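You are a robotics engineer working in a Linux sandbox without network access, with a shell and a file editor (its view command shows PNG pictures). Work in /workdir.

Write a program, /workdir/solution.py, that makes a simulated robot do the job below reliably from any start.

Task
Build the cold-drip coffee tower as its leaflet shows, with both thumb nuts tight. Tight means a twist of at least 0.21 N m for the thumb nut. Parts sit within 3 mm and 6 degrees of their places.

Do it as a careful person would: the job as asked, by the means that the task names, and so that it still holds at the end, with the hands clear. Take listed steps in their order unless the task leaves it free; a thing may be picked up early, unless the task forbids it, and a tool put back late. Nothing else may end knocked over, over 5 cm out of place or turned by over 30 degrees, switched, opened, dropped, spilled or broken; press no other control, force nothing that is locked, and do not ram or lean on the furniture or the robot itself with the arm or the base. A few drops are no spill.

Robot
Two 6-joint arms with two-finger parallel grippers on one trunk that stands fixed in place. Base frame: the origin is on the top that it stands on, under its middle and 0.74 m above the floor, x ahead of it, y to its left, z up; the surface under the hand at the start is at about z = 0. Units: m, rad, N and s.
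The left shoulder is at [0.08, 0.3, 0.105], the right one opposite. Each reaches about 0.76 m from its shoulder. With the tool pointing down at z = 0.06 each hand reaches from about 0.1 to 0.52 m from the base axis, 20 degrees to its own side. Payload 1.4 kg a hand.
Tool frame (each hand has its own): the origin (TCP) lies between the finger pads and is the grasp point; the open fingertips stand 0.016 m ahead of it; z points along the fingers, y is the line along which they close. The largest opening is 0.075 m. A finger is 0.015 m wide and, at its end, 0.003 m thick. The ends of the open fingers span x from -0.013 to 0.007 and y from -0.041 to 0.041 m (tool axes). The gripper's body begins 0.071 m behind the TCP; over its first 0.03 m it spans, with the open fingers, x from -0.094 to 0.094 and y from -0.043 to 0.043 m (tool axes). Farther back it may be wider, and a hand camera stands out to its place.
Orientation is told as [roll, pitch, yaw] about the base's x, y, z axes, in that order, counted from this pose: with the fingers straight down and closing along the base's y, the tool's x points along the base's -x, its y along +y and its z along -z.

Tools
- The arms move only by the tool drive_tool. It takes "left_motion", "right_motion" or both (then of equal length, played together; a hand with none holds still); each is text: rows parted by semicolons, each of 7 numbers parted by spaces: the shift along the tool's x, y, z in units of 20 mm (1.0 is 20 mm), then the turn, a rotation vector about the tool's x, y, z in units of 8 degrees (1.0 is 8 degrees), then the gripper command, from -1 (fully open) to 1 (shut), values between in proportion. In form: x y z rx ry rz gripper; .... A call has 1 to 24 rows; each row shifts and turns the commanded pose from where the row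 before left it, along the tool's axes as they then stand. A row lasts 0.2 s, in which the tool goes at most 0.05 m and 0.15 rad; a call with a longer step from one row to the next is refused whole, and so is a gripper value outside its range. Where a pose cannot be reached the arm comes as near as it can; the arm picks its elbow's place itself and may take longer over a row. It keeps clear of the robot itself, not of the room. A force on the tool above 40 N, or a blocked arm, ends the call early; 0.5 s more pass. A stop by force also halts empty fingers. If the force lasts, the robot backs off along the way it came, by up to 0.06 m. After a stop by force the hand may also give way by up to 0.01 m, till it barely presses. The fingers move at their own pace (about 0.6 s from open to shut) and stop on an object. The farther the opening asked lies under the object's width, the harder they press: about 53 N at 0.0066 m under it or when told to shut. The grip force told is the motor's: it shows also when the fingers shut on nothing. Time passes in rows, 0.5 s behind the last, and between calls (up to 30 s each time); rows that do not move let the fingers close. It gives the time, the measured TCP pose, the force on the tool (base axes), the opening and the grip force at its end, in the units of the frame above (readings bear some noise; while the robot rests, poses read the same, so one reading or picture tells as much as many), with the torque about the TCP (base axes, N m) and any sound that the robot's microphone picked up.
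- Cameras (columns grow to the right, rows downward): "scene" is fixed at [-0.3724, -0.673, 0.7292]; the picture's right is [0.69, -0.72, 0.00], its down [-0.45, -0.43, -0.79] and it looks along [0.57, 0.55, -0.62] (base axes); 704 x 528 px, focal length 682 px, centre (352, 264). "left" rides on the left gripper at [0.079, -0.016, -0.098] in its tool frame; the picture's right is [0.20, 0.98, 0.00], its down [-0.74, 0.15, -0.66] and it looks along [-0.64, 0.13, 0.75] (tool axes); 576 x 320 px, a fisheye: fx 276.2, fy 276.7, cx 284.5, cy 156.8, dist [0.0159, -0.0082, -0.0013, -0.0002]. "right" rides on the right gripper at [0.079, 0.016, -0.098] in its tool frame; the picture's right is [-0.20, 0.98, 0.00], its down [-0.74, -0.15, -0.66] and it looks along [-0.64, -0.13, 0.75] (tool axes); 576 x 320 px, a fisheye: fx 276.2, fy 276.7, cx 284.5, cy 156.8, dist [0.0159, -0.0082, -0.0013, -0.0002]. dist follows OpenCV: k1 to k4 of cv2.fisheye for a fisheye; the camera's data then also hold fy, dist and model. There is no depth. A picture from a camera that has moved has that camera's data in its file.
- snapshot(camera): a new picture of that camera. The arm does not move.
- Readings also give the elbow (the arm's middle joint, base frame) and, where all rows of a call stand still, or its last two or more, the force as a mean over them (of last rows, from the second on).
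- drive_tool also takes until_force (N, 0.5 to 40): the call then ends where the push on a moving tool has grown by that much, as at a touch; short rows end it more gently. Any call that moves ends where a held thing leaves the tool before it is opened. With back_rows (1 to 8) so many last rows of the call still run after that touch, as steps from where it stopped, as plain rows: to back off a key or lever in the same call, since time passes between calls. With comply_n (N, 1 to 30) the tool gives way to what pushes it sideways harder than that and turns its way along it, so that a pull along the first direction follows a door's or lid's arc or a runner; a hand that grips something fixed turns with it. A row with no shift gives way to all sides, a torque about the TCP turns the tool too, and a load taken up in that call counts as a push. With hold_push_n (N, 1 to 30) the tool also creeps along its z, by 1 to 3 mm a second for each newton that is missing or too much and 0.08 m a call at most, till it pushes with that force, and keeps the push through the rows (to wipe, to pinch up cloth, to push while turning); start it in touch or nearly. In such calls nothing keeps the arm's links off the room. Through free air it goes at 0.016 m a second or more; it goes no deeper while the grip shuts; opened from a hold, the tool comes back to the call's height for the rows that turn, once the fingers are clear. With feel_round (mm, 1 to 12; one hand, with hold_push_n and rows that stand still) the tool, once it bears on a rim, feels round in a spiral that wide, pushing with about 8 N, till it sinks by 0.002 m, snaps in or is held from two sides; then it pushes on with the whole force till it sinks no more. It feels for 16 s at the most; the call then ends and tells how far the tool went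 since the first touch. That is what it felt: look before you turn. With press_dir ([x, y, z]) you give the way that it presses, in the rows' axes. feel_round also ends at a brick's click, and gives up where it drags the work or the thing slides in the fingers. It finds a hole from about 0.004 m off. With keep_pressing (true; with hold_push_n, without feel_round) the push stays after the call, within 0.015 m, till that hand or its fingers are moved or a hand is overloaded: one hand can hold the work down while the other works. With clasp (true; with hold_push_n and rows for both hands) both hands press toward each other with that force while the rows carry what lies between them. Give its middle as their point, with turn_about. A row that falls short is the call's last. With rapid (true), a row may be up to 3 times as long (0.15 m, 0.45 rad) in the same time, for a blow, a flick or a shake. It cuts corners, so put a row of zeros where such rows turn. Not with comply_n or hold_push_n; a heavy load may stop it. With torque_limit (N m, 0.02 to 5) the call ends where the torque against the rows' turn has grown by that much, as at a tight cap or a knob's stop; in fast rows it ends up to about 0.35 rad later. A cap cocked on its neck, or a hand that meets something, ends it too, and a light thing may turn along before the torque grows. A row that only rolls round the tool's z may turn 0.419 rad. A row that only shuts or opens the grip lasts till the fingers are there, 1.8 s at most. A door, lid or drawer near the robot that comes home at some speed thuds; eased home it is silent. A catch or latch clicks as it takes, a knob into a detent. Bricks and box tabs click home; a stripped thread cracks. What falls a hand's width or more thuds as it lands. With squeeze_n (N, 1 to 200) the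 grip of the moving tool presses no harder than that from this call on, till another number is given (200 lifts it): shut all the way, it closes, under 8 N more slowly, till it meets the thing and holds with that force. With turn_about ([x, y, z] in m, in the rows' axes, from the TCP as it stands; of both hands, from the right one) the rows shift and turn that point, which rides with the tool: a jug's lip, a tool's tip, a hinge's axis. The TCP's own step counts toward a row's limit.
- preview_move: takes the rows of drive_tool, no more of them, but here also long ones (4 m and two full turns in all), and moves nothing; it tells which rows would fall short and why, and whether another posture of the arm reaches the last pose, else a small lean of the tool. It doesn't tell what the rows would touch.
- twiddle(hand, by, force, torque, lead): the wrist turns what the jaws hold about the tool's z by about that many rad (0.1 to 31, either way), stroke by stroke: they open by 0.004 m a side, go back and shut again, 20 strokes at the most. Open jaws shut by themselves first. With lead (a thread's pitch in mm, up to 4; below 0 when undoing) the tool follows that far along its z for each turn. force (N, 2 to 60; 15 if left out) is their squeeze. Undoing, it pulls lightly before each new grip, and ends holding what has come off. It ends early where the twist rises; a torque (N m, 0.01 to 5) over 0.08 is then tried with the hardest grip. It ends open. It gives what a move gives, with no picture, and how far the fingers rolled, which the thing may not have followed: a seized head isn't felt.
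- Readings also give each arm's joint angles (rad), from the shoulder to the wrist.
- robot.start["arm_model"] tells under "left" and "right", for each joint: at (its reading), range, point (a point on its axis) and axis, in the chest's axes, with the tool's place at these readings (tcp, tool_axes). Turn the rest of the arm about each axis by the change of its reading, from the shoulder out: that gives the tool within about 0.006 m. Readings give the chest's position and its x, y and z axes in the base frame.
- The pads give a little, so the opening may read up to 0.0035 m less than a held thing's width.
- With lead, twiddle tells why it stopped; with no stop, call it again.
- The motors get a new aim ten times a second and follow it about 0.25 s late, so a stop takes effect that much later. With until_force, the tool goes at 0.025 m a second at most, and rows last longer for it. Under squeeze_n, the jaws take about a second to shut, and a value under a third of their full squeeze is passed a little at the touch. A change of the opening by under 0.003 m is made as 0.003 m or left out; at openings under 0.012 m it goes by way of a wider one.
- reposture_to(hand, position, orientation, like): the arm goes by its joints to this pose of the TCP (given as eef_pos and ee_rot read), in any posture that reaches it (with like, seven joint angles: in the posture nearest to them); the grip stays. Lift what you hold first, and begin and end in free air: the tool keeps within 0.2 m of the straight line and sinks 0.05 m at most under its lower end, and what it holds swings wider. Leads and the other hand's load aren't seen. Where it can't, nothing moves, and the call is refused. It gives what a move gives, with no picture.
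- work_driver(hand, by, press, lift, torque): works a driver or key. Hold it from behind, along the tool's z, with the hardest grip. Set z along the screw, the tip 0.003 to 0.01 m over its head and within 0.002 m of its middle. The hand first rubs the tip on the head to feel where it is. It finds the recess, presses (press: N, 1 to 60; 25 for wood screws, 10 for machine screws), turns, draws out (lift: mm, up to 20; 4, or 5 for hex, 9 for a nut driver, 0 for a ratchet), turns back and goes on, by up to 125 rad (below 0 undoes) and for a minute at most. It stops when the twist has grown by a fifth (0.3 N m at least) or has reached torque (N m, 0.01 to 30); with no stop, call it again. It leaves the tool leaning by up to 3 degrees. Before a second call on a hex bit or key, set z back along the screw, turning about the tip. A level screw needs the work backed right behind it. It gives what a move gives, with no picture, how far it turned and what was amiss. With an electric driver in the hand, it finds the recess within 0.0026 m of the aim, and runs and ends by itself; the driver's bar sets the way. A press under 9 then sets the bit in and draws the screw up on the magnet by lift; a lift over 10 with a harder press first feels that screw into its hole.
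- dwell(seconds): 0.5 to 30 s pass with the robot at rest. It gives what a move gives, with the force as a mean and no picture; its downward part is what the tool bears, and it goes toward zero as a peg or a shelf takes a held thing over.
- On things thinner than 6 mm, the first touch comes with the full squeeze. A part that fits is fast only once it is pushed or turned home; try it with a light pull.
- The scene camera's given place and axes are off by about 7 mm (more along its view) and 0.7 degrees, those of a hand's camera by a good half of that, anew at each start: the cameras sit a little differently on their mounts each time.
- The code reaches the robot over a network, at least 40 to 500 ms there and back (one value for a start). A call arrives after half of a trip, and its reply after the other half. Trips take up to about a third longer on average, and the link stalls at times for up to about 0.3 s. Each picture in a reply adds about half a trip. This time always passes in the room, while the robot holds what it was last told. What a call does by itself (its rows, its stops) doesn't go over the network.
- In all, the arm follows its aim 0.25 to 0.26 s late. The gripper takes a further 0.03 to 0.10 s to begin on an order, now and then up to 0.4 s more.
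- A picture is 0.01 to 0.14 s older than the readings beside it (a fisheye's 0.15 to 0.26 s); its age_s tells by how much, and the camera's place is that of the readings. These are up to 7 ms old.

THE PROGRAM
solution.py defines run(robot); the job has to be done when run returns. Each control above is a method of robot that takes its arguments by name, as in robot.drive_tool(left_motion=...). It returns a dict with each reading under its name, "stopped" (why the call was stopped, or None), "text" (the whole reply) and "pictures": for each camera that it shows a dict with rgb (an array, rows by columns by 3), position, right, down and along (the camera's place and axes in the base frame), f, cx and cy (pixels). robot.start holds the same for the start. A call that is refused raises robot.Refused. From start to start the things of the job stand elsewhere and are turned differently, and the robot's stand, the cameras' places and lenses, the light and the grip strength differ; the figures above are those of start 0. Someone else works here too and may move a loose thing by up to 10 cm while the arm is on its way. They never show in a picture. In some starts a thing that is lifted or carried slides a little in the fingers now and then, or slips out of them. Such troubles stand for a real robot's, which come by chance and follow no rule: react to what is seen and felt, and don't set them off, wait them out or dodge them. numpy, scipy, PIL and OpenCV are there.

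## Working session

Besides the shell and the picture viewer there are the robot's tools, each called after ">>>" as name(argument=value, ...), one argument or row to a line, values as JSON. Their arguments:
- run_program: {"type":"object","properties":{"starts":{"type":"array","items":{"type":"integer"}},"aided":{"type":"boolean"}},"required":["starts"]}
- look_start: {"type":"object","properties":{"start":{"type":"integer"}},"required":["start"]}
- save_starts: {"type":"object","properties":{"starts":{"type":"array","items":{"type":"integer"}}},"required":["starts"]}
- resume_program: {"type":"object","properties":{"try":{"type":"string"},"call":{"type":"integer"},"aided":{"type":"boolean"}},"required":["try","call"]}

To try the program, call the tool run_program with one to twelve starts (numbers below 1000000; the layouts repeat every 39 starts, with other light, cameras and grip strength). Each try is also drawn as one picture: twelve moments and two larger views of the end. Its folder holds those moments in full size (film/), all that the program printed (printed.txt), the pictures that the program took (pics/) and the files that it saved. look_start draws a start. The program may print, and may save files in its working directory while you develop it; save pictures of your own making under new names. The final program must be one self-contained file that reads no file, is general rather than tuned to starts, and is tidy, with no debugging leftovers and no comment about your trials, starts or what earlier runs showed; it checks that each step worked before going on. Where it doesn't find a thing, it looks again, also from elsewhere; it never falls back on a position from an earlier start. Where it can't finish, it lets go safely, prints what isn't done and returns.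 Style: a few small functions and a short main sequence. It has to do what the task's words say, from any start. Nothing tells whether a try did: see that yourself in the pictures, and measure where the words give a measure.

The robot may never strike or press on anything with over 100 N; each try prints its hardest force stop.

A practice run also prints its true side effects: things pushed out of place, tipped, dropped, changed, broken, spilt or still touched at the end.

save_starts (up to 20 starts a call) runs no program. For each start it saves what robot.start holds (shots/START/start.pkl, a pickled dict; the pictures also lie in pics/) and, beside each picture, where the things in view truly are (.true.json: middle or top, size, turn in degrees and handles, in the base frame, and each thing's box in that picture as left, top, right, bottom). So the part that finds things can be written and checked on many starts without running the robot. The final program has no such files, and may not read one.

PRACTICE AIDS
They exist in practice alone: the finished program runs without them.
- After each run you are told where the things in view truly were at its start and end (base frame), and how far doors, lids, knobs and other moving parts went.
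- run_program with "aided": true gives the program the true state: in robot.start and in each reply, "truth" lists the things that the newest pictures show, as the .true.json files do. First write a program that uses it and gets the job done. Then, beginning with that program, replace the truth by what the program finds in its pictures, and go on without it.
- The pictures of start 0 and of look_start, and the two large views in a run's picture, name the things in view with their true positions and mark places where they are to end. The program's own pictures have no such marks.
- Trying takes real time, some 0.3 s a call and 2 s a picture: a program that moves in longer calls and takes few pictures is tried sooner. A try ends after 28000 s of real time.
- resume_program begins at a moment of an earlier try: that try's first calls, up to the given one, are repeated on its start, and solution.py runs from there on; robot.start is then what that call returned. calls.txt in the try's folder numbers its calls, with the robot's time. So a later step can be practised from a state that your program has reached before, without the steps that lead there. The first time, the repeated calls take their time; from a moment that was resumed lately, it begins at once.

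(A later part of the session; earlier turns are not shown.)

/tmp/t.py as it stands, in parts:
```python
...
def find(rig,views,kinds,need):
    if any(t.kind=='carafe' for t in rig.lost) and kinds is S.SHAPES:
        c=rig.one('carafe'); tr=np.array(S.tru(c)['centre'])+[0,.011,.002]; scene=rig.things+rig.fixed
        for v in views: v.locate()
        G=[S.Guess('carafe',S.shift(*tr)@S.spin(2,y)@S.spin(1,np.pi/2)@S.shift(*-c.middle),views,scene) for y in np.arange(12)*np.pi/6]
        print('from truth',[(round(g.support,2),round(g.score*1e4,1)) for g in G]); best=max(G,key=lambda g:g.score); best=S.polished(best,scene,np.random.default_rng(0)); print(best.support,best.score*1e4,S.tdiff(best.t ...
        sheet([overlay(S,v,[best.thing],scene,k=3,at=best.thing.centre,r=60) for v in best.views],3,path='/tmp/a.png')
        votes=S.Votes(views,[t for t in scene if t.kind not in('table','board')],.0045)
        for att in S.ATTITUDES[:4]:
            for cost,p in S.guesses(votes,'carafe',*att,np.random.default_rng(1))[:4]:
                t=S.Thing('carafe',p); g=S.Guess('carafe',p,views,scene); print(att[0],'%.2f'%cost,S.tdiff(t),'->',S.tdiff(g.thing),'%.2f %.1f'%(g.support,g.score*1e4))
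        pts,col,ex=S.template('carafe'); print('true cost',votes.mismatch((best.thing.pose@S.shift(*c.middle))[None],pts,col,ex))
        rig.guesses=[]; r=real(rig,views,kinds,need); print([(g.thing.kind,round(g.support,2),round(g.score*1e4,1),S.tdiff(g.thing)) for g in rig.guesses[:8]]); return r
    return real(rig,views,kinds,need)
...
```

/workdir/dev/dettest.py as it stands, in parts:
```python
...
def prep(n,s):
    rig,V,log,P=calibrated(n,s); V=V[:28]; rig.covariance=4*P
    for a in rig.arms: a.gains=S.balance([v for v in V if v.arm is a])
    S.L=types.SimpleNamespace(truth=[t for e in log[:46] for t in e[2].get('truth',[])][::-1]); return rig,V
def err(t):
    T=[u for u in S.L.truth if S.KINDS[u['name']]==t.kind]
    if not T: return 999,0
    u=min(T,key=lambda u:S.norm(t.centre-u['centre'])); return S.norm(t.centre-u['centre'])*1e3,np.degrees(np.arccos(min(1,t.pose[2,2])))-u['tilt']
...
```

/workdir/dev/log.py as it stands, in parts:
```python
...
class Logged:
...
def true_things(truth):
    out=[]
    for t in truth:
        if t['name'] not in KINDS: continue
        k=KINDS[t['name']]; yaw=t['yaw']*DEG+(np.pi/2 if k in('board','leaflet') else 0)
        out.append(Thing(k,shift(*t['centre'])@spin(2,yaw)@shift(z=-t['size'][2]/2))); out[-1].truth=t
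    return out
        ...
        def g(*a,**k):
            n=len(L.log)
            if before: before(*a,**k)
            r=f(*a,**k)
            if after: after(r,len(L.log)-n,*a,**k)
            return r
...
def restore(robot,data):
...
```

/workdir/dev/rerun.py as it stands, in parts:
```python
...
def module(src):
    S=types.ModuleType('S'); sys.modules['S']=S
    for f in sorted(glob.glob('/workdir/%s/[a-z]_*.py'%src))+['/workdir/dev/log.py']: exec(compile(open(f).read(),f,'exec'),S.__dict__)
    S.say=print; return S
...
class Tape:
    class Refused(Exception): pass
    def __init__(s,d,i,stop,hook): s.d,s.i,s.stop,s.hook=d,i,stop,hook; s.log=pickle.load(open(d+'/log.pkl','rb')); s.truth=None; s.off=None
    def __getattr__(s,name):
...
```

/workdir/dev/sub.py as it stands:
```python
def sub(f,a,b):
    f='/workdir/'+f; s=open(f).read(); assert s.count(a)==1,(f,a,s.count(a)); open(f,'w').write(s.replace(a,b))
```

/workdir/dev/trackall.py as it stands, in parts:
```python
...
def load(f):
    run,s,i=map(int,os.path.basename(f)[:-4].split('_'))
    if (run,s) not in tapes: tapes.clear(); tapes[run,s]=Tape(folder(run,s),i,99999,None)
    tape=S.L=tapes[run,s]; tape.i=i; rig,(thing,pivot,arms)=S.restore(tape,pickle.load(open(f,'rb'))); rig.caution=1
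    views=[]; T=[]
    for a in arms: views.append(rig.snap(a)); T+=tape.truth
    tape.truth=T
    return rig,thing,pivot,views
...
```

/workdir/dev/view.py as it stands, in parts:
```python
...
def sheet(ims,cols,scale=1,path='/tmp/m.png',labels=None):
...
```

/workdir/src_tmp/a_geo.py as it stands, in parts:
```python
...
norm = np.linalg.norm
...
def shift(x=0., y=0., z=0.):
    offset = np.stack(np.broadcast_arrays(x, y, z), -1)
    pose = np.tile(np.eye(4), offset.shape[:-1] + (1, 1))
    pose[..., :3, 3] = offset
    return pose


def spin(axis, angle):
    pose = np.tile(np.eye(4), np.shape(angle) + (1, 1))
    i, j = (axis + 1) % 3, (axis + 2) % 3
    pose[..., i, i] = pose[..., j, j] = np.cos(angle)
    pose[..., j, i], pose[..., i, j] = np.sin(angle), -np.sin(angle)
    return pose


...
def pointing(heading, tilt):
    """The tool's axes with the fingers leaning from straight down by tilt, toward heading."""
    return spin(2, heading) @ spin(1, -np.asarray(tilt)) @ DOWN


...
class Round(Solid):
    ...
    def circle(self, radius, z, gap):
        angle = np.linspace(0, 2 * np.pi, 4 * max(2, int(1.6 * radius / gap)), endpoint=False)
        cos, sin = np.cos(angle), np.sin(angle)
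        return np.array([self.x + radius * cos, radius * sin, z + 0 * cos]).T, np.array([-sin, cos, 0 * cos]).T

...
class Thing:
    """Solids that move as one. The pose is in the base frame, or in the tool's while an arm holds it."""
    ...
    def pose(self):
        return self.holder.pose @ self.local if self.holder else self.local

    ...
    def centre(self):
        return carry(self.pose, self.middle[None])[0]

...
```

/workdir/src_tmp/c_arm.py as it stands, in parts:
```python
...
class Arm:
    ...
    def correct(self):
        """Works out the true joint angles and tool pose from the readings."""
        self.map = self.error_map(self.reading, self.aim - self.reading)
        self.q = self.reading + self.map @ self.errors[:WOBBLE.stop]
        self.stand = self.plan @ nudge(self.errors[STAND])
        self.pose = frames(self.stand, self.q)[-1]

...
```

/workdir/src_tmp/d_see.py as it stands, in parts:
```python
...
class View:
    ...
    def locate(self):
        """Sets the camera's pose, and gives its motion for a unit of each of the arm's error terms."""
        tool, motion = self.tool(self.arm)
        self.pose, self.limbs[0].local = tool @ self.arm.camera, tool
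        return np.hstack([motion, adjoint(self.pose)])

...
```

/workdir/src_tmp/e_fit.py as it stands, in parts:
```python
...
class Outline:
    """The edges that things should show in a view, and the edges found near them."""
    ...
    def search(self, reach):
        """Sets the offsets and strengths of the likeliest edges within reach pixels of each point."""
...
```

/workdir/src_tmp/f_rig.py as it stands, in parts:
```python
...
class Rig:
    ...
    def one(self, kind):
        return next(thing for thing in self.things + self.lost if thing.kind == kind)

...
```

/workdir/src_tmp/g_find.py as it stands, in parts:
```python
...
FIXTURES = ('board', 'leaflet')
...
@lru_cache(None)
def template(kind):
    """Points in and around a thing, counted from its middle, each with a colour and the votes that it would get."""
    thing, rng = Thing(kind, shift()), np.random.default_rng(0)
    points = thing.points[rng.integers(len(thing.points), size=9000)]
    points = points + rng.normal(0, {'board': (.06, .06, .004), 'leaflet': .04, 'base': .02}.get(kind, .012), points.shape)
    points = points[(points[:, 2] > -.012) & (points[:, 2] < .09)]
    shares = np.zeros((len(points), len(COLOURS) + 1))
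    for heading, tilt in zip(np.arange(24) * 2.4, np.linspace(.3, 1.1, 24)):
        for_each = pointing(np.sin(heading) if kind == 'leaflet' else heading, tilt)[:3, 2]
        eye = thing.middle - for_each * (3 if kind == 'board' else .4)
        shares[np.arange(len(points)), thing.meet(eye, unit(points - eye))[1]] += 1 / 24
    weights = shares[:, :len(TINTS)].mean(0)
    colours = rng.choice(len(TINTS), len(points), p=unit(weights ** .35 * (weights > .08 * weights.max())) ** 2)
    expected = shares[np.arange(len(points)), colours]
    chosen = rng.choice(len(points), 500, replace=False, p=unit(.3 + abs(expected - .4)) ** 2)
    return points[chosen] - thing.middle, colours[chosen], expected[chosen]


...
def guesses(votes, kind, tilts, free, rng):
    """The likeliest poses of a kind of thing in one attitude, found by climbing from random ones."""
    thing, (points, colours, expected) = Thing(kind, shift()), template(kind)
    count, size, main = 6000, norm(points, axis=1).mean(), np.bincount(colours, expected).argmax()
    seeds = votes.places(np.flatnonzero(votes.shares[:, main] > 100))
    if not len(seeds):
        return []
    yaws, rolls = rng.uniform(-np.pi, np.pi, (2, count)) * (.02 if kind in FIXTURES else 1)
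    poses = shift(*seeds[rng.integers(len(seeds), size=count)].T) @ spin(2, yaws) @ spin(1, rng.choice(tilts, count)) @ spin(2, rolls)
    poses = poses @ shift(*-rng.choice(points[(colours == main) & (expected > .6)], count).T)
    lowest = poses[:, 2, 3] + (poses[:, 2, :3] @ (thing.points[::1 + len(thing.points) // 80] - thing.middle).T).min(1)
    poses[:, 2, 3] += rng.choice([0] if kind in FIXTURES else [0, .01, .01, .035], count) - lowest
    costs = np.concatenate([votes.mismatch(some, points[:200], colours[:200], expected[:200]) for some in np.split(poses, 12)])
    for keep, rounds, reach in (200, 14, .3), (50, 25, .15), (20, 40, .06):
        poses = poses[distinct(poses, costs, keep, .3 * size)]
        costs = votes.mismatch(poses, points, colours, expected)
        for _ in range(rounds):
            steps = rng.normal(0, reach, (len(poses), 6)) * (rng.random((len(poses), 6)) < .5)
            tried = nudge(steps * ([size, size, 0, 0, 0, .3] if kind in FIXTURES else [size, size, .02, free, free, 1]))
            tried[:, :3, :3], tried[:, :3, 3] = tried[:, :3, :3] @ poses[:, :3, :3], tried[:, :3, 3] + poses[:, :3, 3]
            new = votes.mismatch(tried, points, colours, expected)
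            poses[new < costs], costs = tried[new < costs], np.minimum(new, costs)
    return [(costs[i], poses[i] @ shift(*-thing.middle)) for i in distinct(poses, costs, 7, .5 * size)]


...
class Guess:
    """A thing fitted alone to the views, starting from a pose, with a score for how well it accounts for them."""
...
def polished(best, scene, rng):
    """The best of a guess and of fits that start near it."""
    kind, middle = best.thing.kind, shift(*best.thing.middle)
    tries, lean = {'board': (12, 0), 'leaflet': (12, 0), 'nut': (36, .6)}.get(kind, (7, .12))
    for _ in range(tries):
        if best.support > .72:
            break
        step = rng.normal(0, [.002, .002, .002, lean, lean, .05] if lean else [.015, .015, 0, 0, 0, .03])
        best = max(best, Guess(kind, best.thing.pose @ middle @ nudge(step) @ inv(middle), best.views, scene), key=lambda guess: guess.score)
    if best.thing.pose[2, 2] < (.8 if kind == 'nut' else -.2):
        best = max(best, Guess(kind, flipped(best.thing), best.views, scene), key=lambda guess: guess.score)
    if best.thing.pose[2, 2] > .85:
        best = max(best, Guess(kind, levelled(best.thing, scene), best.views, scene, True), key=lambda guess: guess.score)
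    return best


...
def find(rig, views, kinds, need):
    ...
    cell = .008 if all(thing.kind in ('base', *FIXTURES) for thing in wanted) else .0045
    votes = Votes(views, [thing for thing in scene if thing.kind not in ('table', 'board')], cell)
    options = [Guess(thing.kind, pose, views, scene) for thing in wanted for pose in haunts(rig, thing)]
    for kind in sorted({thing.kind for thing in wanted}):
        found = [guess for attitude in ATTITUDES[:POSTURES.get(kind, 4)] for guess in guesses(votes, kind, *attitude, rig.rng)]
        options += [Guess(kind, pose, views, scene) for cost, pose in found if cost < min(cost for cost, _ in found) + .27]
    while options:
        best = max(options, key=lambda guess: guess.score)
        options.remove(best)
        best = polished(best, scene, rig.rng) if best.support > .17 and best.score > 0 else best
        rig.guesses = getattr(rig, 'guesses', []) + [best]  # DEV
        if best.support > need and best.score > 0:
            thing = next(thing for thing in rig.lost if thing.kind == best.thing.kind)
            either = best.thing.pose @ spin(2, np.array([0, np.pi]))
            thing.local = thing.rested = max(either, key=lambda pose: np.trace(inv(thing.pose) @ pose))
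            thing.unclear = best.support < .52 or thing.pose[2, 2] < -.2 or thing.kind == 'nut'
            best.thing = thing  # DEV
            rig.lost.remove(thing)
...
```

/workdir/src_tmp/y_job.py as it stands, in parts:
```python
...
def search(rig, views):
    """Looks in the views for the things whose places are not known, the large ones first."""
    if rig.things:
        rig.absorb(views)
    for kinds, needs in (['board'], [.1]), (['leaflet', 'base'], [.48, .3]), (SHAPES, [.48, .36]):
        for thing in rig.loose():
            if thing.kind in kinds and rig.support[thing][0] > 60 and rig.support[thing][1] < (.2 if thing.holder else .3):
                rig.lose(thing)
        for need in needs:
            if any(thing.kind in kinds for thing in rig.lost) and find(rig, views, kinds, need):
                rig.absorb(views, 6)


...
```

View /tmp/a.png

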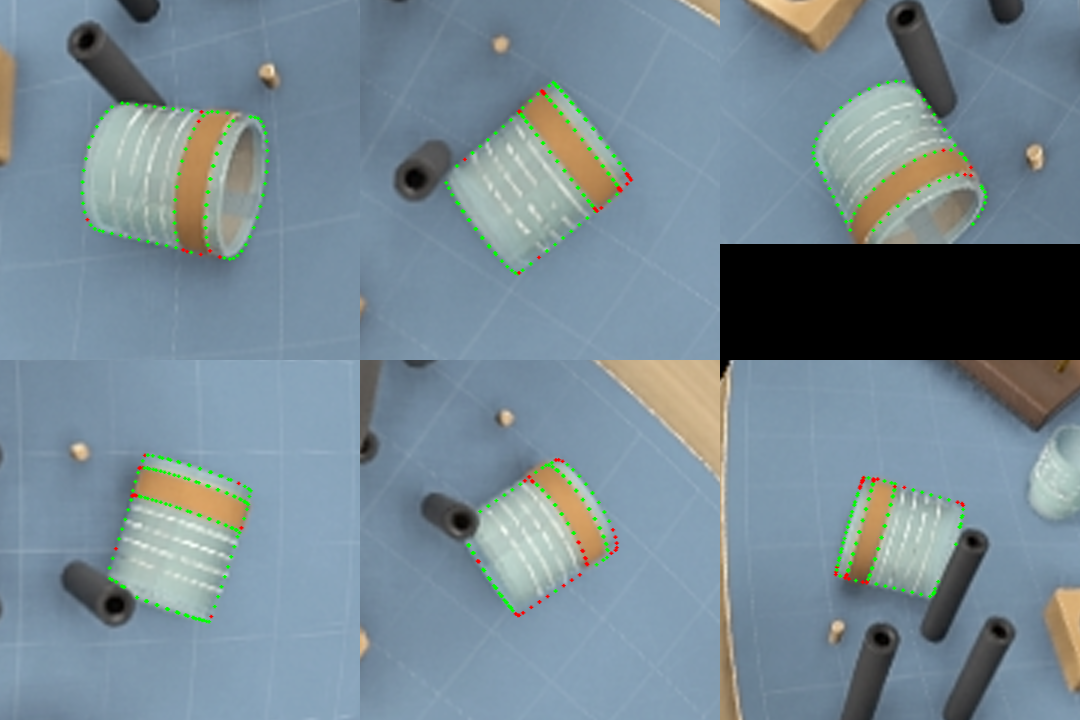

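```bash
cd /workdir; cat dev/dettest.py; ls cases found | head -30; grep -l "tilt 9[0-9]*\.[0-9]/90\|/90;" runs/0{17,18,19,20,21}_start*/out.txt | wc -l; for f in runs/0{17,18,19,20,21}_start*/out.txt; do grep STOCK $f | while read l; do x=$(echo "$l" | tr ';' '\n' | grep -E "tilt [0-9.]+/(8[0-9]|9[0-9]|1[0-9][0-9])" | sed 's/err\[[^]]*\]//' | tr '\n' ' '); [ -n "$x" ] && echo "${f:5:12} $(echo $l | cut -d' ' -f1) $x"; done; done | awk '!s[$1 $3]++' | cut -c1-150
```

```text
import sys,os; sys.path.insert(0,'/workdir/dev')
from replay import *
def prep(n,s):
    rig,V,log,P=calibrated(n,s); V=V[:28]; rig.covariance=4*P
    for a in rig.arms: a.gains=S.balance([v for v in V if v.arm is a])
    S.L=types.SimpleNamespace(truth=[t for e in log[:46] for t in e[2].get('truth',[])][::-1]); return rig,V
def err(t):
    T=[u for u in S.L.truth if S.KINDS[u['name']]==t.kind]
    if not T: return 999,0
    u=min(T,key=lambda u:S.norm(t.centre-u['centre'])); return S.norm(t.centre-u['centre'])*1e3,np.degrees(np.arccos(min(1,t.pose[2,2])))-u['tilt']
if __name__=='__main__':
  for a in sys.argv[1:]:
    rig,V=prep(*map(int,a.split(':'))); t0=time.time()
    rig.lost=[S.Thing(k,S.shift()) for k in ['board','leaflet','base']+[s.kind for s in S.STEPS]]; miss=[]
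    try: S.search(rig,V); miss=[t.kind for t in rig.lost]
    except S.Trouble as e: miss=[str(e)]
    P=[t for t in rig.things if t.kind not in S.FIXTURES and err(t)[0]<900]
    D=np.array([min([np.array(u['centre'])-t.centre for u in S.L.truth if S.KINDS[u['name']]==t.kind],key=S.norm) for t in P]); C=np.array([t.centre for t in P])
    A=np.vstack([np.c_[np.eye(3),np.cross(c,np.eye(3))] for c in C]); w=np.ones(len(A))
    for _ in range(5): x=np.linalg.lstsq(A*w[:,None],D.ravel()*w,rcond=None)[0]; R=(D.ravel()-A@x).reshape(-1,3); w=np.repeat(1/np.hypot(.002,S.norm(R,axis=1)),3)
    G={g.thing:g for g in rig.guesses}; lo=min(P,key=lambda t:G[t].support)
    print(a,'%.0fs'%(time.time()-t0),'n%d'%len(rig.things),'2nd',[m for m in miss if m],'gauge %.0f'%(S.norm(D,axis=1).mean()*1e3),'low',lo.kind,'%.2f'%G[lo].support,'leaf %.0f'%err(rig.one('leaflet'))[0],'false %.2f'%max([g.support for g in rig.guesses if g.thing not in rig.things and err(g.thing)[0]>20],default=0),
          ' '.join('%s e%.0f t%.0f s%.2f'%(t.kind,S.norm(r)*1e3,err(t)[1],G[t].support) for t,r in zip(P,R) if S.norm(r)>.003 or abs(err(t)[1])>3),flush=True)
    os.makedirs('/workdir/found',exist_ok=True); pickle.dump(([(t.kind,t.pose) for t in rig.things],[x.errors for x in rig.arms]),open('/workdir/found/%s.pkl'%a.split(':')[1],'wb'))
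cases:
018_40_0064.pkl
018_40_0069.pkl
018_40_0082.pkl
018_40_0086.pkl
018_40_0104.pkl
018_40_0106.pkl
018_40_0116.pkl
018_40_0119.pkl
018_40_0129.pkl
018_40_0132.pkl
018_40_0144.pkl
018_40_0147.pkl
018_40_0163.pkl
018_40_0166.pkl
018_40_0170.pkl
018_40_0183.pkl
018_40_0187.pkl
018_40_0202.pkl
018_40_0205.pkl
018_40_0209.pkl
018_40_0228.pkl
018_40_0232.pkl
018_40_0242.pkl
018_40_0245.pkl
018_40_0249.pkl
018_40_0267.pkl
018_40_0269.pkl
018_40_0273.pkl
018_40_0286.pkl
15
017_start1/o [820  nut 0.64?  tilt 92.5/90 
017_start2/o [44  flask 0.70  tilt 89.6/90 
017_start24/ [44  flask 0.68  tilt 90.5/90 
017_start4/o [44  flask 0.67  tilt 90.5/90 
017_start6/o [44  flask 0.67  tilt 90.4/90 
018_start55/ [160  tube 0.62  tilt 89.5/90 
018_start56/ [46  grounds 0.55  tilt 87.3/90 
018_start63/ [46  flask 0.69  tilt 89.7/90 
018_start76/ [953  flask 0.63  tilt 91.2/90 
019_start90/ [955  flask 0.69  tilt 89.2/90 
021_start158 [46  flask 0.69  tilt 89.5/90 
021_start160 [46  flask 0.63  tilt 86.1/90 
021_start162 [46  flask 0.71  tilt 90.5/90 
021_start180 [46  flask 0.66  tilt 90.9/90 
021_start189 [133  carafe 0.09  tilt 3.6/90 
```

```bash
cd /workdir; export OMP_NUM_THREADS=1 OPENBLAS_NUM_THREADS=1; cat dev/replay.py | head -30; cat > /tmp/e.py <<'E'
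import sys; sys.path.insert(0,'/workdir/dev')
from sub import sub
f='src/g_find.py'
sub(f,'''def template(kind):
    """Points in and around a thing, counted from its middle, each with a colour and the votes that it would get."""
    thing, rng = Thing(kind, shift()), np.random.default_rng(0)
''','''def template(kind, lean):
    """Points in and around a leaning thing, counted from its middle, each with a colour and the votes that it would get."""
    thing, rng, axes = Thing(kind, shift()), np.random.default_rng(0), spin(1, lean)[:3, :3]
''')
sub(f,"""    points = points[(points[:, 2] > -.012) & (points[:, 2] < .09)]
""","""    heights = points @ axes[2] - (thing.points @ axes[2]).min()
    points = points[(heights > -.012) & (heights < .09)]
""")
sub(f,"""        for_each = pointing(np.sin(heading) if kind == 'leaflet' else heading, tilt)[:3, 2]
        eye = thing.middle - for_each * (3 if kind == 'board' else .4)
""","""        sight = pointing(np.sin(heading) if kind == 'leaflet' else heading, tilt)[:3, 2] @ axes
        eye = thing.middle - sight * (3 if kind == 'board' else .4)
""")
sub(f,"""    thing, (points, colours, expected) = Thing(kind, shift()), template(kind)
""","""    thing, (points, colours, expected) = Thing(kind, shift()), template(kind, tilts[0] * (tilts[0] > 1))
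""")
sub(f,"@ spin(1, rng.choice(tilts, count)) @ spin(2, rolls)","@ spin(1, rng.choice(tilts, count)) @ spin(2, rolls * (tilts[0] < 1))")
E
python3 /tmp/e.py; cp src/g_find.py src_tmp/; sed -i "s/S.template('carafe')/S.template('carafe',np.pi\/2)/" /tmp/t.py; timeout 550 python3 /tmp/t.py 2>&1 | cut -c1-400 | tail -11
```

```text
import sys,types,glob,pickle,numpy as np,cv2,time
sys.path.insert(0,'/workdir/dev')
from view import load,sheet,folder
np.set_printoptions(precision=4,suppress=True,linewidth=200)
S=types.ModuleType('S'); sys.modules['S']=S
for f in sorted(glob.glob('/workdir/src/[a-z]_*.py'))+['/workdir/dev/log.py']: exec(compile(open(f).read(),f,'exec'),S.__dict__)
S.say=print
def replay(n,s=None,upto=None):
    d=folder(n,s); log=load(n,s) if n>8 else None
    if log is None:
        log=load(n,s); log[0][2]['pictures']=pickle.load(open('/workdir/shots/%s/start.pkl'%d.split('start')[-1],'rb'))['pictures']
    rig=S.Rig(types.SimpleNamespace(start=log[0][2])); T={a:S.frames(a.plan,a.aim)[-1] for a in rig.arms}; views=[]
    for i,(name,k,r,_) in enumerate(log[1:upto],1):
        if name=='snapshot':
            if k['camera']=='scene': continue
            a=rig.arms[k['camera']=='right']; v=S.View(a,r['pictures'][a.name],rig.arms); v.i=i; v.truth=r.get('truth'); views.append(v)
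        elif 'left_eef_pos' in r:
            for a in rig.arms:
                if name=='drive_tool' and a.name+'_motion' in k:
                    for row in k[a.name+'_motion'].split(';'): T[a]=T[a]@S.nudge(np.array(row.split()[:6],float)*np.repeat([.02,8*S.DEG],3))
                    a.aim=S.solve(a.plan,T[a])
                a.read(r)
    return rig,views,log
def calibrated(n,s):
    rig,views,log=replay(n,s,46); f='/tmp/cal_%d_%d.pkl'%(n,s)
    try: P,E,N=pickle.load(open(f,'rb'))
    except Exception:
        P=S.calibrate(rig.arms,views[:28]); E=[a.errors for a in rig.arms]; N=[v.noise for v in views]; pickle.dump((P,E,N),open(f,'wb'))
    for a,e in zip(rig.arms,E): a.errors=e.copy(); a.correct()
    for v,e in zip(views,N): v.noise=e.copy(); v.locate()
[0.2, 0.4, 0.8] 0.25 err[188.3 -30.5  64.9] tilt 31.1/90 -> err[186.7 -27.4  61.3] tilt 29.3/90 0.05 -0.7
[1.5707963267948966] 0.13 err[ 4.7 10.  -2.5] tilt 90.0/90 -> err[2.9 8.4 2.8] tilt 90.4/90 0.68 19.8
[1.5707963267948966] 0.24 err[113.3  66.   94.2] tilt 90.0/90 -> err[108.8  66.   91.3] tilt 81.3/90 0.05 -0.3
[1.5707963267948966] 0.26 err[185.6 -27.7  69.7] tilt 90.0/90 -> err[183.9 -26.3  68. ] tilt 86.0/90 0.08 -1.0
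[1.5707963267948966] 0.21 err[30.6 -1.4 -8.7] tilt 90.0/90 -> err[24.4  1.5 -1.3] tilt 88.8/90 0.34 2.0
[3.141592653589793] 0.19 err[ 15.5   4.6 -14.7] tilt 180.0/90 -> err[ 17.8   1.4 -17.3] tilt 172.8/90 0.42 1.6
[3.141592653589793] 0.22 err[205.  -36.2  73.5] tilt 180.0/90 -> err[207.6 -41.3  74.4] tilt 175.7/90 0.06 -0.4
[3.141592653589793] 0.25 err[119.5  55.1  63.7] tilt 180.0/90 -> err[118.9  59.4  66.8] tilt 176.8/90 0.04 -0.2
[3.141592653589793] 0.21 err[ 21.1   9.4 -31.8] tilt 180.0/90 -> err[ 18.4   6.3 -32.1] tilt 173.5/90 0.35 1.3
true cost [0.1588]
[('carafe', np.float64(0.69), np.float64(20.0), 'err[2.9 8.4 3. ] tilt 90.6/90'), ('shelf', np.float64(0.83), np.float64(21.2), 'err[-7.1  8.4  2.1] tilt 0.0/0 yaw -74.1/-76.0')]
```

```bash
cd /workdir; export OMP_NUM_THREADS=1 OPENBLAS_NUM_THREADS=1; rm -rf src_tmp; (timeout 570 python3 dev/dettest.py 21:158 21:160 21:162 21:180 18:56 21:157 21:159 21:165 21:178 21:189 21:191 21:194 > /tmp/d1.txt 2>&1) & (timeout 570 python3 dev/dettest.py 18:63 18:55 18:40 20:122 20:124 20:136 20:138 20:142 20:143 20:144 20:145 20:146 > /tmp/d2.txt 2>&1); wait; cut -c1-200 /tmp/d1.txt /tmp/d2.txt
```

```text
21:158 61s n16 2nd [] gauge 4 low strainer 0.51 leaf 2 false 0.39 
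21:160 63s n16 2nd [] gauge 4 low carafe 0.58 leaf 6 false 0.34 
21:162 69s n16 2nd [] gauge 7 low lid 0.57 leaf 6 false 0.33 
21:180 64s n16 2nd [] gauge 11 low strainer 0.55 leaf 21 false 0.31 
18:56 65s n16 2nd [] gauge 8 low grounds 0.54 leaf 11 false 0.23 
21:157 60s n16 2nd [] gauge 5 low carafe 0.62 leaf 11 false 0.00 
21:159 70s n16 2nd [] gauge 5 low carafe 0.48 leaf 2 false 0.00 
21:165 67s n16 2nd [] gauge 8 low nut 0.61 leaf 11 false 0.00 nut e3 t45 s0.61
18:63 54s n16 2nd [] gauge 13 low carafe 0.55 leaf 23 false 0.00 
18:55 58s n16 2nd [] gauge 14 low lid 0.58 leaf 36 false 0.00 
18:40 58s n16 2nd [] gauge 6 low strainer 0.61 leaf 13 false 0.00 
20:122 70s n16 2nd [] gauge 6 low strainer 0.59 leaf 680 false 0.37 nut e2 t37 s0.72
20:124 67s n16 2nd [] gauge 12 low lid 0.56 leaf 18 false 0.26 
20:136 66s n16 2nd [] gauge 3 low carafe 0.64 leaf 4 false 0.27 
20:138 64s n16 2nd [] gauge 9 low strainer 0.63 leaf 17 false 0.00 
20:142 72s n15 2nd ['leaflet'] gauge 19 low strainer 0.59 leaf 627 false 0.35 
```

```bash
cd /workdir; export OMP_NUM_THREADS=1 OPENBLAS_NUM_THREADS=1; cat > /tmp/t.py <<'E'
import sys; sys.path.insert(0,'/workdir/dev')
from rerun import *
S=module('src')
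for d in sorted(glob.glob('/workdir/runs/0[12][0189]_start*')):
    if int(d[14:17])<18: continue
    rig,_=S.restore(None,pickle.load(open(d+'/ck_0.pkl','rb'))); log=pickle.load(open(d+'/log.pkl','rb'))
    T=[t for e in log[:46] for t in e[2].get('truth') or [] if 'leaflet' in t['name']]; l=rig.one('leaflet')
    print(d[14:].replace('_start',':'),'LOST' if l in rig.lost else '%.0f/%.2f'%(1e3*np.linalg.norm(l.centre-T[0]['centre']),rig.support[l][1]),end='  ')
E
python3 /tmp/t.py; echo; cat > /tmp/t2.py <<'E'
import sys; sys.path.insert(0,'/workdir/dev')
from dettest import *
rig,V=prep(20,int(sys.argv[1])); print([u['centre'] for u in S.L.truth if 'leaflet' in u['name']][:1])
for seed in 0,1,2:
    rig.rng=np.random.default_rng(seed); rig.things=[]; rig.covariance=rig.covariance[:72,:72]; rig.guesses=[]
    rig.lost=[S.Thing(k,S.shift()) for k in ['board','leaflet','base']]; S.search(rig,V)
    print(sys.argv[1],seed,[(g.thing.centre.round(2).tolist(),round(float(g.support),2),round(float(g.score)*1e4),g.thing in rig.things) for g in rig.guesses if g.thing.kind=='leaflet'][:5])
E
(timeout 500 python3 /tmp/t2.py 122 | cut -c1-330) & (timeout 500 python3 /tmp/t2.py 142 | cut -c1-330); wait
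```

```text
018:40 18/0.63  018:48 94/0.32  018:55 33/0.59  018:56 12/0.60  018:59 12/0.56  018:61 20/0.58  018:62 8/0.54  018:63 24/0.60  018:73 14/0.57  018:75 43/0.44  018:76 8/0.58  019:78 10/0.61  019:83 9/0.60  019:85 18/0.56  019:86 12/0.58  019:88 9/0.60  019:89 24/0.58  019:90 13/0.57  019:91 22/0.57  019:92 10/0.56  019:93 7/0.60  019:96 7/0.60  020:122 680/0.32  020:124 18/0.57  020:136 4/0.58  020:138 17/0.59  020:142 21/0.58  020:143 12/0.63  020:144 0/0.57  020:145 4/0.60  020:146 4/0.59  020:148 8/0.62  020:149 7/0.64  021:157 13/0.61  021:158 2/0.56  021:159 3/0.57  021:160 6/0.55  021:162 11/0.57  021:165 11/0.54  021:178 19/0.56  021:180 21/0.46  021:189 16/0.58  021:191 9/0.60  021:194 2/0.54  
[[0.553, 0.22, 0.133]]
122 0 [([0.56, 0.22, 0.13], 0.48, 230, False), ([0.59, 0.2, 0.13], 0.25, 73, False), ([0.59, 0.35, 0.13], 0.16, 33, False), ([0.75, -0.34, 0.13], 0.37, 31, False), ([0.75, -0.26, 0.13], 0.32, 20, False)]
122 1 [([0.56, 0.22, 0.13], 0.51, 243, True)]
122 2 [([0.56, 0.22, 0.13], 0.59, 277, True)]
[[0.603, 0.17, 0.133]]
142 0 [([0.66, 0.19, 0.13], 0.29, 137, False), ([0.63, 0.31, 0.13], 0.17, 31, False), ([0.66, 0.19, 0.13], 0.27, 128, False), ([0.68, 0.1, 0.13], 0.21, 87, False), ([0.63, 0.31, 0.13], 0.17, 31, False)]
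142 1 [([0.67, 0.19, 0.13], 0.25, 118, False), ([0.67, 0.03, 0.13], 0.22, 62, False), ([0.61, 0.32, 0.13], 0.16, 33, False), ([0.68, 0.19, 0.13], 0.28, 130, False), ([0.62, 0.32, 0.13], 0.17, 36, False)]
142 2 [([0.61, 0.15, 0.13], 0.45, 171, False), ([0.7, 0.16, 0.13], 0.23, 112, False), ([0.62, 0.32, 0.13], 0.2, 45, False), ([0.68, 0.19, 0.13], 0.28, 141, False), ([0.74, 0.23, 0.13], 0.14, 66, False)]
```

```bash
cd /workdir; export OMP_NUM_THREADS=1 OPENBLAS_NUM_THREADS=1; cat > /tmp/e.py <<'E'
import sys; sys.path.insert(0,'/workdir/dev')
from sub import sub
f='src/g_find.py'
sub(f,'''    for _ in range(tries):
        if best.support > .72:''','''    for axis in np.eye(3)[[0, 1, 0]] if kind in FIXTURES else ():
        row = [Guess(kind, shift(*axis * way) @ best.thing.pose, best.views, scene) for way in np.arange(-.09, .1, .015) if best.support < .52]
        best = max([best] + row, key=lambda guess: guess.score)
    for _ in range(tries):
        if best.support > .72:''')
sub(f,'''        options.remove(best)
''','''        options = [guess for guess in options if guess is not best and (guess.thing.kind != best.thing.kind or guess.thing.kind not in FIXTURES)]
''')
E
python3 /tmp/e.py; cat > /tmp/t2.py <<'E'
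import sys; sys.path.insert(0,'/workdir/dev')
from dettest import *
for a in sys.argv[2:]:
  rig,V=prep(*map(int,a.split(':'))); E=[x.errors.copy() for x in rig.arms]; C=rig.covariance.copy(); o=''; t0=time.time()
  for seed in range(int(sys.argv[1])):
    for x,e in zip(rig.arms,E): x.errors=e.copy(); x.correct()
    rig.rng=np.random.default_rng(seed); rig.things=[]; rig.covariance=C.copy(); rig.guesses=[]
    rig.lost=[S.Thing(k,S.shift()) for k in ['board','leaflet']]; S.search(rig,V); l=rig.one('leaflet')
    o+=' LOST' if rig.lost else ' %.0f/%.2f(b%.2f)'%(err(l)[0],rig.support[l][1],rig.support[rig.one('board')][1])
  print(a,o,'%.0fs'%(time.time()-t0),flush=True)
E
(timeout 570 python3 /tmp/t2.py 3 20:122 18:48 21:180 18:55 | cut -c1-330) & (timeout 570 python3 /tmp/t2.py 3 20:142 18:75 21:158 19:89 | cut -c1-330); wait
```

```text
20:122  9/0.57(b0.61) 9/0.56(b0.61) 9/0.56(b0.61) 77s
18:48  8/0.56(b0.69) LOST 9/0.56(b0.69) 94s
21:180  65/0.24(b0.59) 64/0.24(b0.59) 64/0.24(b0.59) 75s
18:55  37/0.58(b0.67) 37/0.59(b0.67) 37/0.58(b0.67) 70s
20:142  LOST 22/0.56(b0.59) 22/0.56(b0.59) 104s
18:75  5/0.62(b0.70) 5/0.62(b0.70) 5/0.62(b0.70) 64s
21:158  2/0.57(b0.61) 2/0.57(b0.61) 2/0.57(b0.61) 91s
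19:89  12/0.57(b0.68) 12/0.57(b0.68) 13/0.57(b0.68) 69s
```

```bash
cd /workdir; export OMP_NUM_THREADS=1 OPENBLAS_NUM_THREADS=1; cat > /tmp/t3.py <<'E'
import sys; sys.path.insert(0,'/workdir/dev')
from dettest import *
def overlay(v,things,scene):
    v.locate(); o=S.Outline(v,things,scene); o.search(4); m=v.rgb.copy(); good=((o.strength*np.exp(-o.found**2)).sum(1)>.15)
    for p,g in zip(o.pixels,good): cv2.circle(m,tuple(p.round().astype(int)),2,(0,255,0) if g else (255,0,0),-1)
    return m
run,s,seed=map(int,sys.argv[1:]); rig,V=prep(run,s); rig.rng=np.random.default_rng(seed); rig.guesses=[]; real=S.Guess.__init__; G=[]
def init(g,kind,pose,*a):
    real(g,kind,pose,*a)
    if kind=='leaflet': G.append(g)
S.Guess.__init__=init
rig.lost=[S.Thing(k,S.shift()) for k in ['board','leaflet']]; S.search(rig,V); scene=[rig.one('board')]+rig.fixed
d=lambda g:(g.thing.centre[:2].round(3).tolist(),round(float(np.degrees(np.arctan2(g.thing.pose[1,0],g.thing.pose[0,0])))),len(g.views),round(float(g.support),2),round(float(g.score)*1e4))
print([d(g) for g in G[:7]]); print([d(g) for g in rig.guesses if g.thing.kind=='leaflet'])
u=[u for u in S.L.truth if 'leaflet' in u['name']][0]; t=S.true_things([u])[0]; off=np.array([u['centre'] for u in S.L.truth if 'board' in u['name']][0])-rig.one('board').centre
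g=S.Guess('leaflet',S.shift(-off[0],-off[1])@t.pose,V,scene); print('true',u['centre'],off,d(g))
b=[g for g in rig.guesses if g.thing.kind=='leaflet'][-1]
sheet([overlay(v,[x.thing],scene) for v in b.views[:3] for x in (b,g)],2,path='/tmp/a%d.png'%s)
E
(timeout 570 python3 /tmp/t3.py 21 180 0 | cut -c1-430) & (timeout 570 python3 /tmp/t3.py 20 142 0 | cut -c1-430); wait
```

```text
[([0.615, 0.153], -2, 9, 0.42, 183), ([0.676, 0.084], 32, 9, 0.21, 47), ([0.629, 0.278], -22, 9, 0.18, 24), ([0.526, 0.147], -2, 9, 0.13, 8), ([0.549, 0.138], -3, 9, 0.17, 19), ([0.567, 0.142], -2, 9, 0.16, 23), ([0.603, 0.15], -5, 9, 0.32, 69)]
[([0.615, 0.153], -2, 9, 0.48, 205), ([0.663, 0.146], 15, 8, 0.31, 143)]
true [0.603, 0.17, 0.133] [-0.0002  0.0094 -0.0027] ([0.615, 0.153], -1, 9, 0.43, 186)
[([0.653, 0.186], 18, 9, 0.24, 113), ([0.613, 0.3], -13, 9, 0.16, 26), ([0.698, 0.078], 21, 9, 0.18, 74), ([0.583, 0.18], 17, 9, 0.25, 57), ([0.583, 0.18], 17, 9, 0.26, 60), ([0.591, 0.18], 15, 9, 0.26, 65), ([0.615, 0.185], 13, 9, 0.29, 85)]
[([0.656, 0.186], 19, 9, 0.29, 138), ([0.659, 0.186], 20, 9, 0.27, 129), ([0.659, 0.186], 20, 8, 0.27, 131), ([0.73, 0.198], -28, 8, 0.21, 108)]
true [0.603, 0.17, 0.133] [-0.0123 -0.0122 -0.0023] ([0.61, 0.19], 2, 9, 0.41, 188)
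```

View /tmp/a180.png

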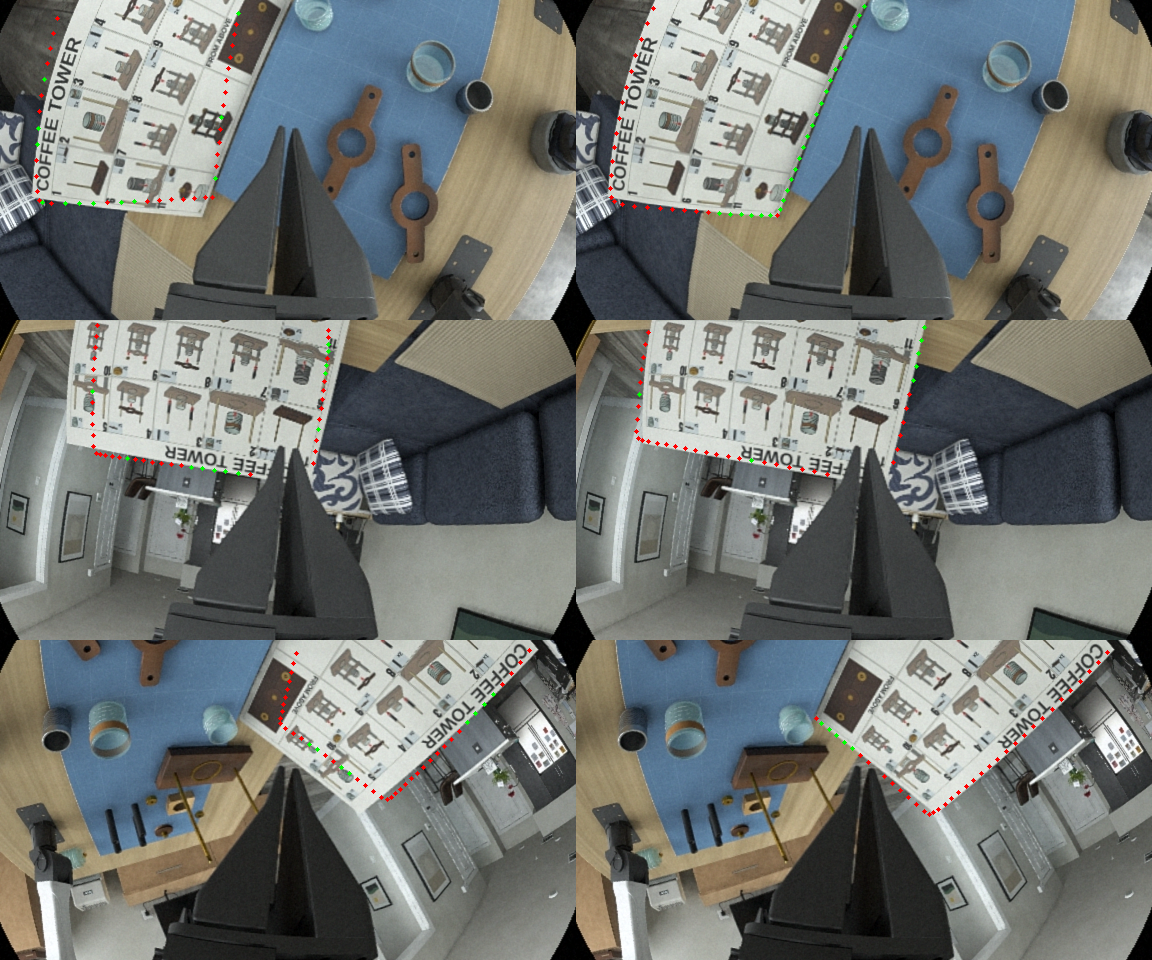

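```bash
cd /workdir; export OMP_NUM_THREADS=1 OPENBLAS_NUM_THREADS=1; cat > /tmp/e.py <<'E'
import sys; sys.path.insert(0,'/workdir/dev')
from sub import sub
sub('src/g_find.py',"[size, size, 0, 0, 0, .3] if kind in FIXTURES","[size, size, 0, 0, 0, .03] if kind in FIXTURES")
sub('src/y_job.py',"(['leaflet', 'base'], [.48, .3])","(['leaflet', 'base'], [.4, .33])")
E
python3 /tmp/e.py; (timeout 575 python3 /tmp/t2.py 3 20:122 18:48 21:180 18:55 21:160 21:194 20:143 | cut -c1-330) & (timeout 575 python3 /tmp/t2.py 3 20:142 18:75 21:158 19:89 21:165 18:62 21:178 | cut -c1-330); wait
```

```text
20:142  22/0.56(b0.59) 22/0.56(b0.59) 22/0.56(b0.59) 57s
18:75  5/0.62(b0.70) 5/0.62(b0.70) 5/0.62(b0.70) 56s
21:158  2/0.57(b0.61) 2/0.57(b0.62) 2/0.57(b0.61) 56s
19:89  12/0.57(b0.68) 12/0.57(b0.68) 12/0.57(b0.68) 52s
21:165  11/0.54(b0.70) 11/0.54(b0.71) 11/0.54(b0.70) 64s
18:62  7/0.54(b0.68) 7/0.54(b0.68) 7/0.54(b0.68) 54s
21:178  22/0.54(b0.61) 22/0.54(b0.61) 22/0.54(b0.61) 57s
20:122  9/0.56(b0.61) 9/0.56(b0.61) 9/0.56(b0.61) 58s
18:48  11/0.57(b0.69) 11/0.57(b0.69) 8/0.56(b0.69) 52s
21:180  20/0.57(b0.62) 21/0.57(b0.62) 20/0.57(b0.62) 56s
18:55  37/0.58(b0.67) 37/0.59(b0.67) 37/0.58(b0.67) 56s
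21:160  6/0.58(b0.60) 6/0.58(b0.60) 6/0.58(b0.60) 61s
21:194  4/0.54(b0.60) 4/0.54(b0.60) 4/0.54(b0.60) 60s
20:143  11/0.63(b0.63) 10/0.61(b0.62) 11/0.61(b0.63) 56s
```

```bash
cd /workdir && export OMP_NUM_THREADS=1 OPENBLAS_NUM_THREADS=1 && cat mk.sh && wc -l src/*.py && ./mk.sh full && time python3 dev/fake.py 33 x19 2>&1 | tail -15
```

```text
#!/bin/sh
# mk.sh [experiment] : builds solution.py
cd /workdir
if [ -n "$1" ]; then cat src/[a-z]_*.py dev/log.py dev/$1.py > solution.py; else cat src/[a-z]_*.py | grep -v '# DEV' > solution.py; fi
   263 src/a_geo.py
    52 src/b_shapes.py
   234 src/c_arm.py
   170 src/d_see.py
   121 src/e_fit.py
   223 src/f_rig.py
   230 src/g_find.py
   210 src/h_plan.py
   271 src/i_work.py
   102 src/j_nuts.py
   148 src/y_job.py
    14 src/z_run.py
  2038 total
The tower is built.
1159.1999999999973 53.386592864990234 698
real	0m54.061s
user	0m53.751s
sys	0m0.208s
```

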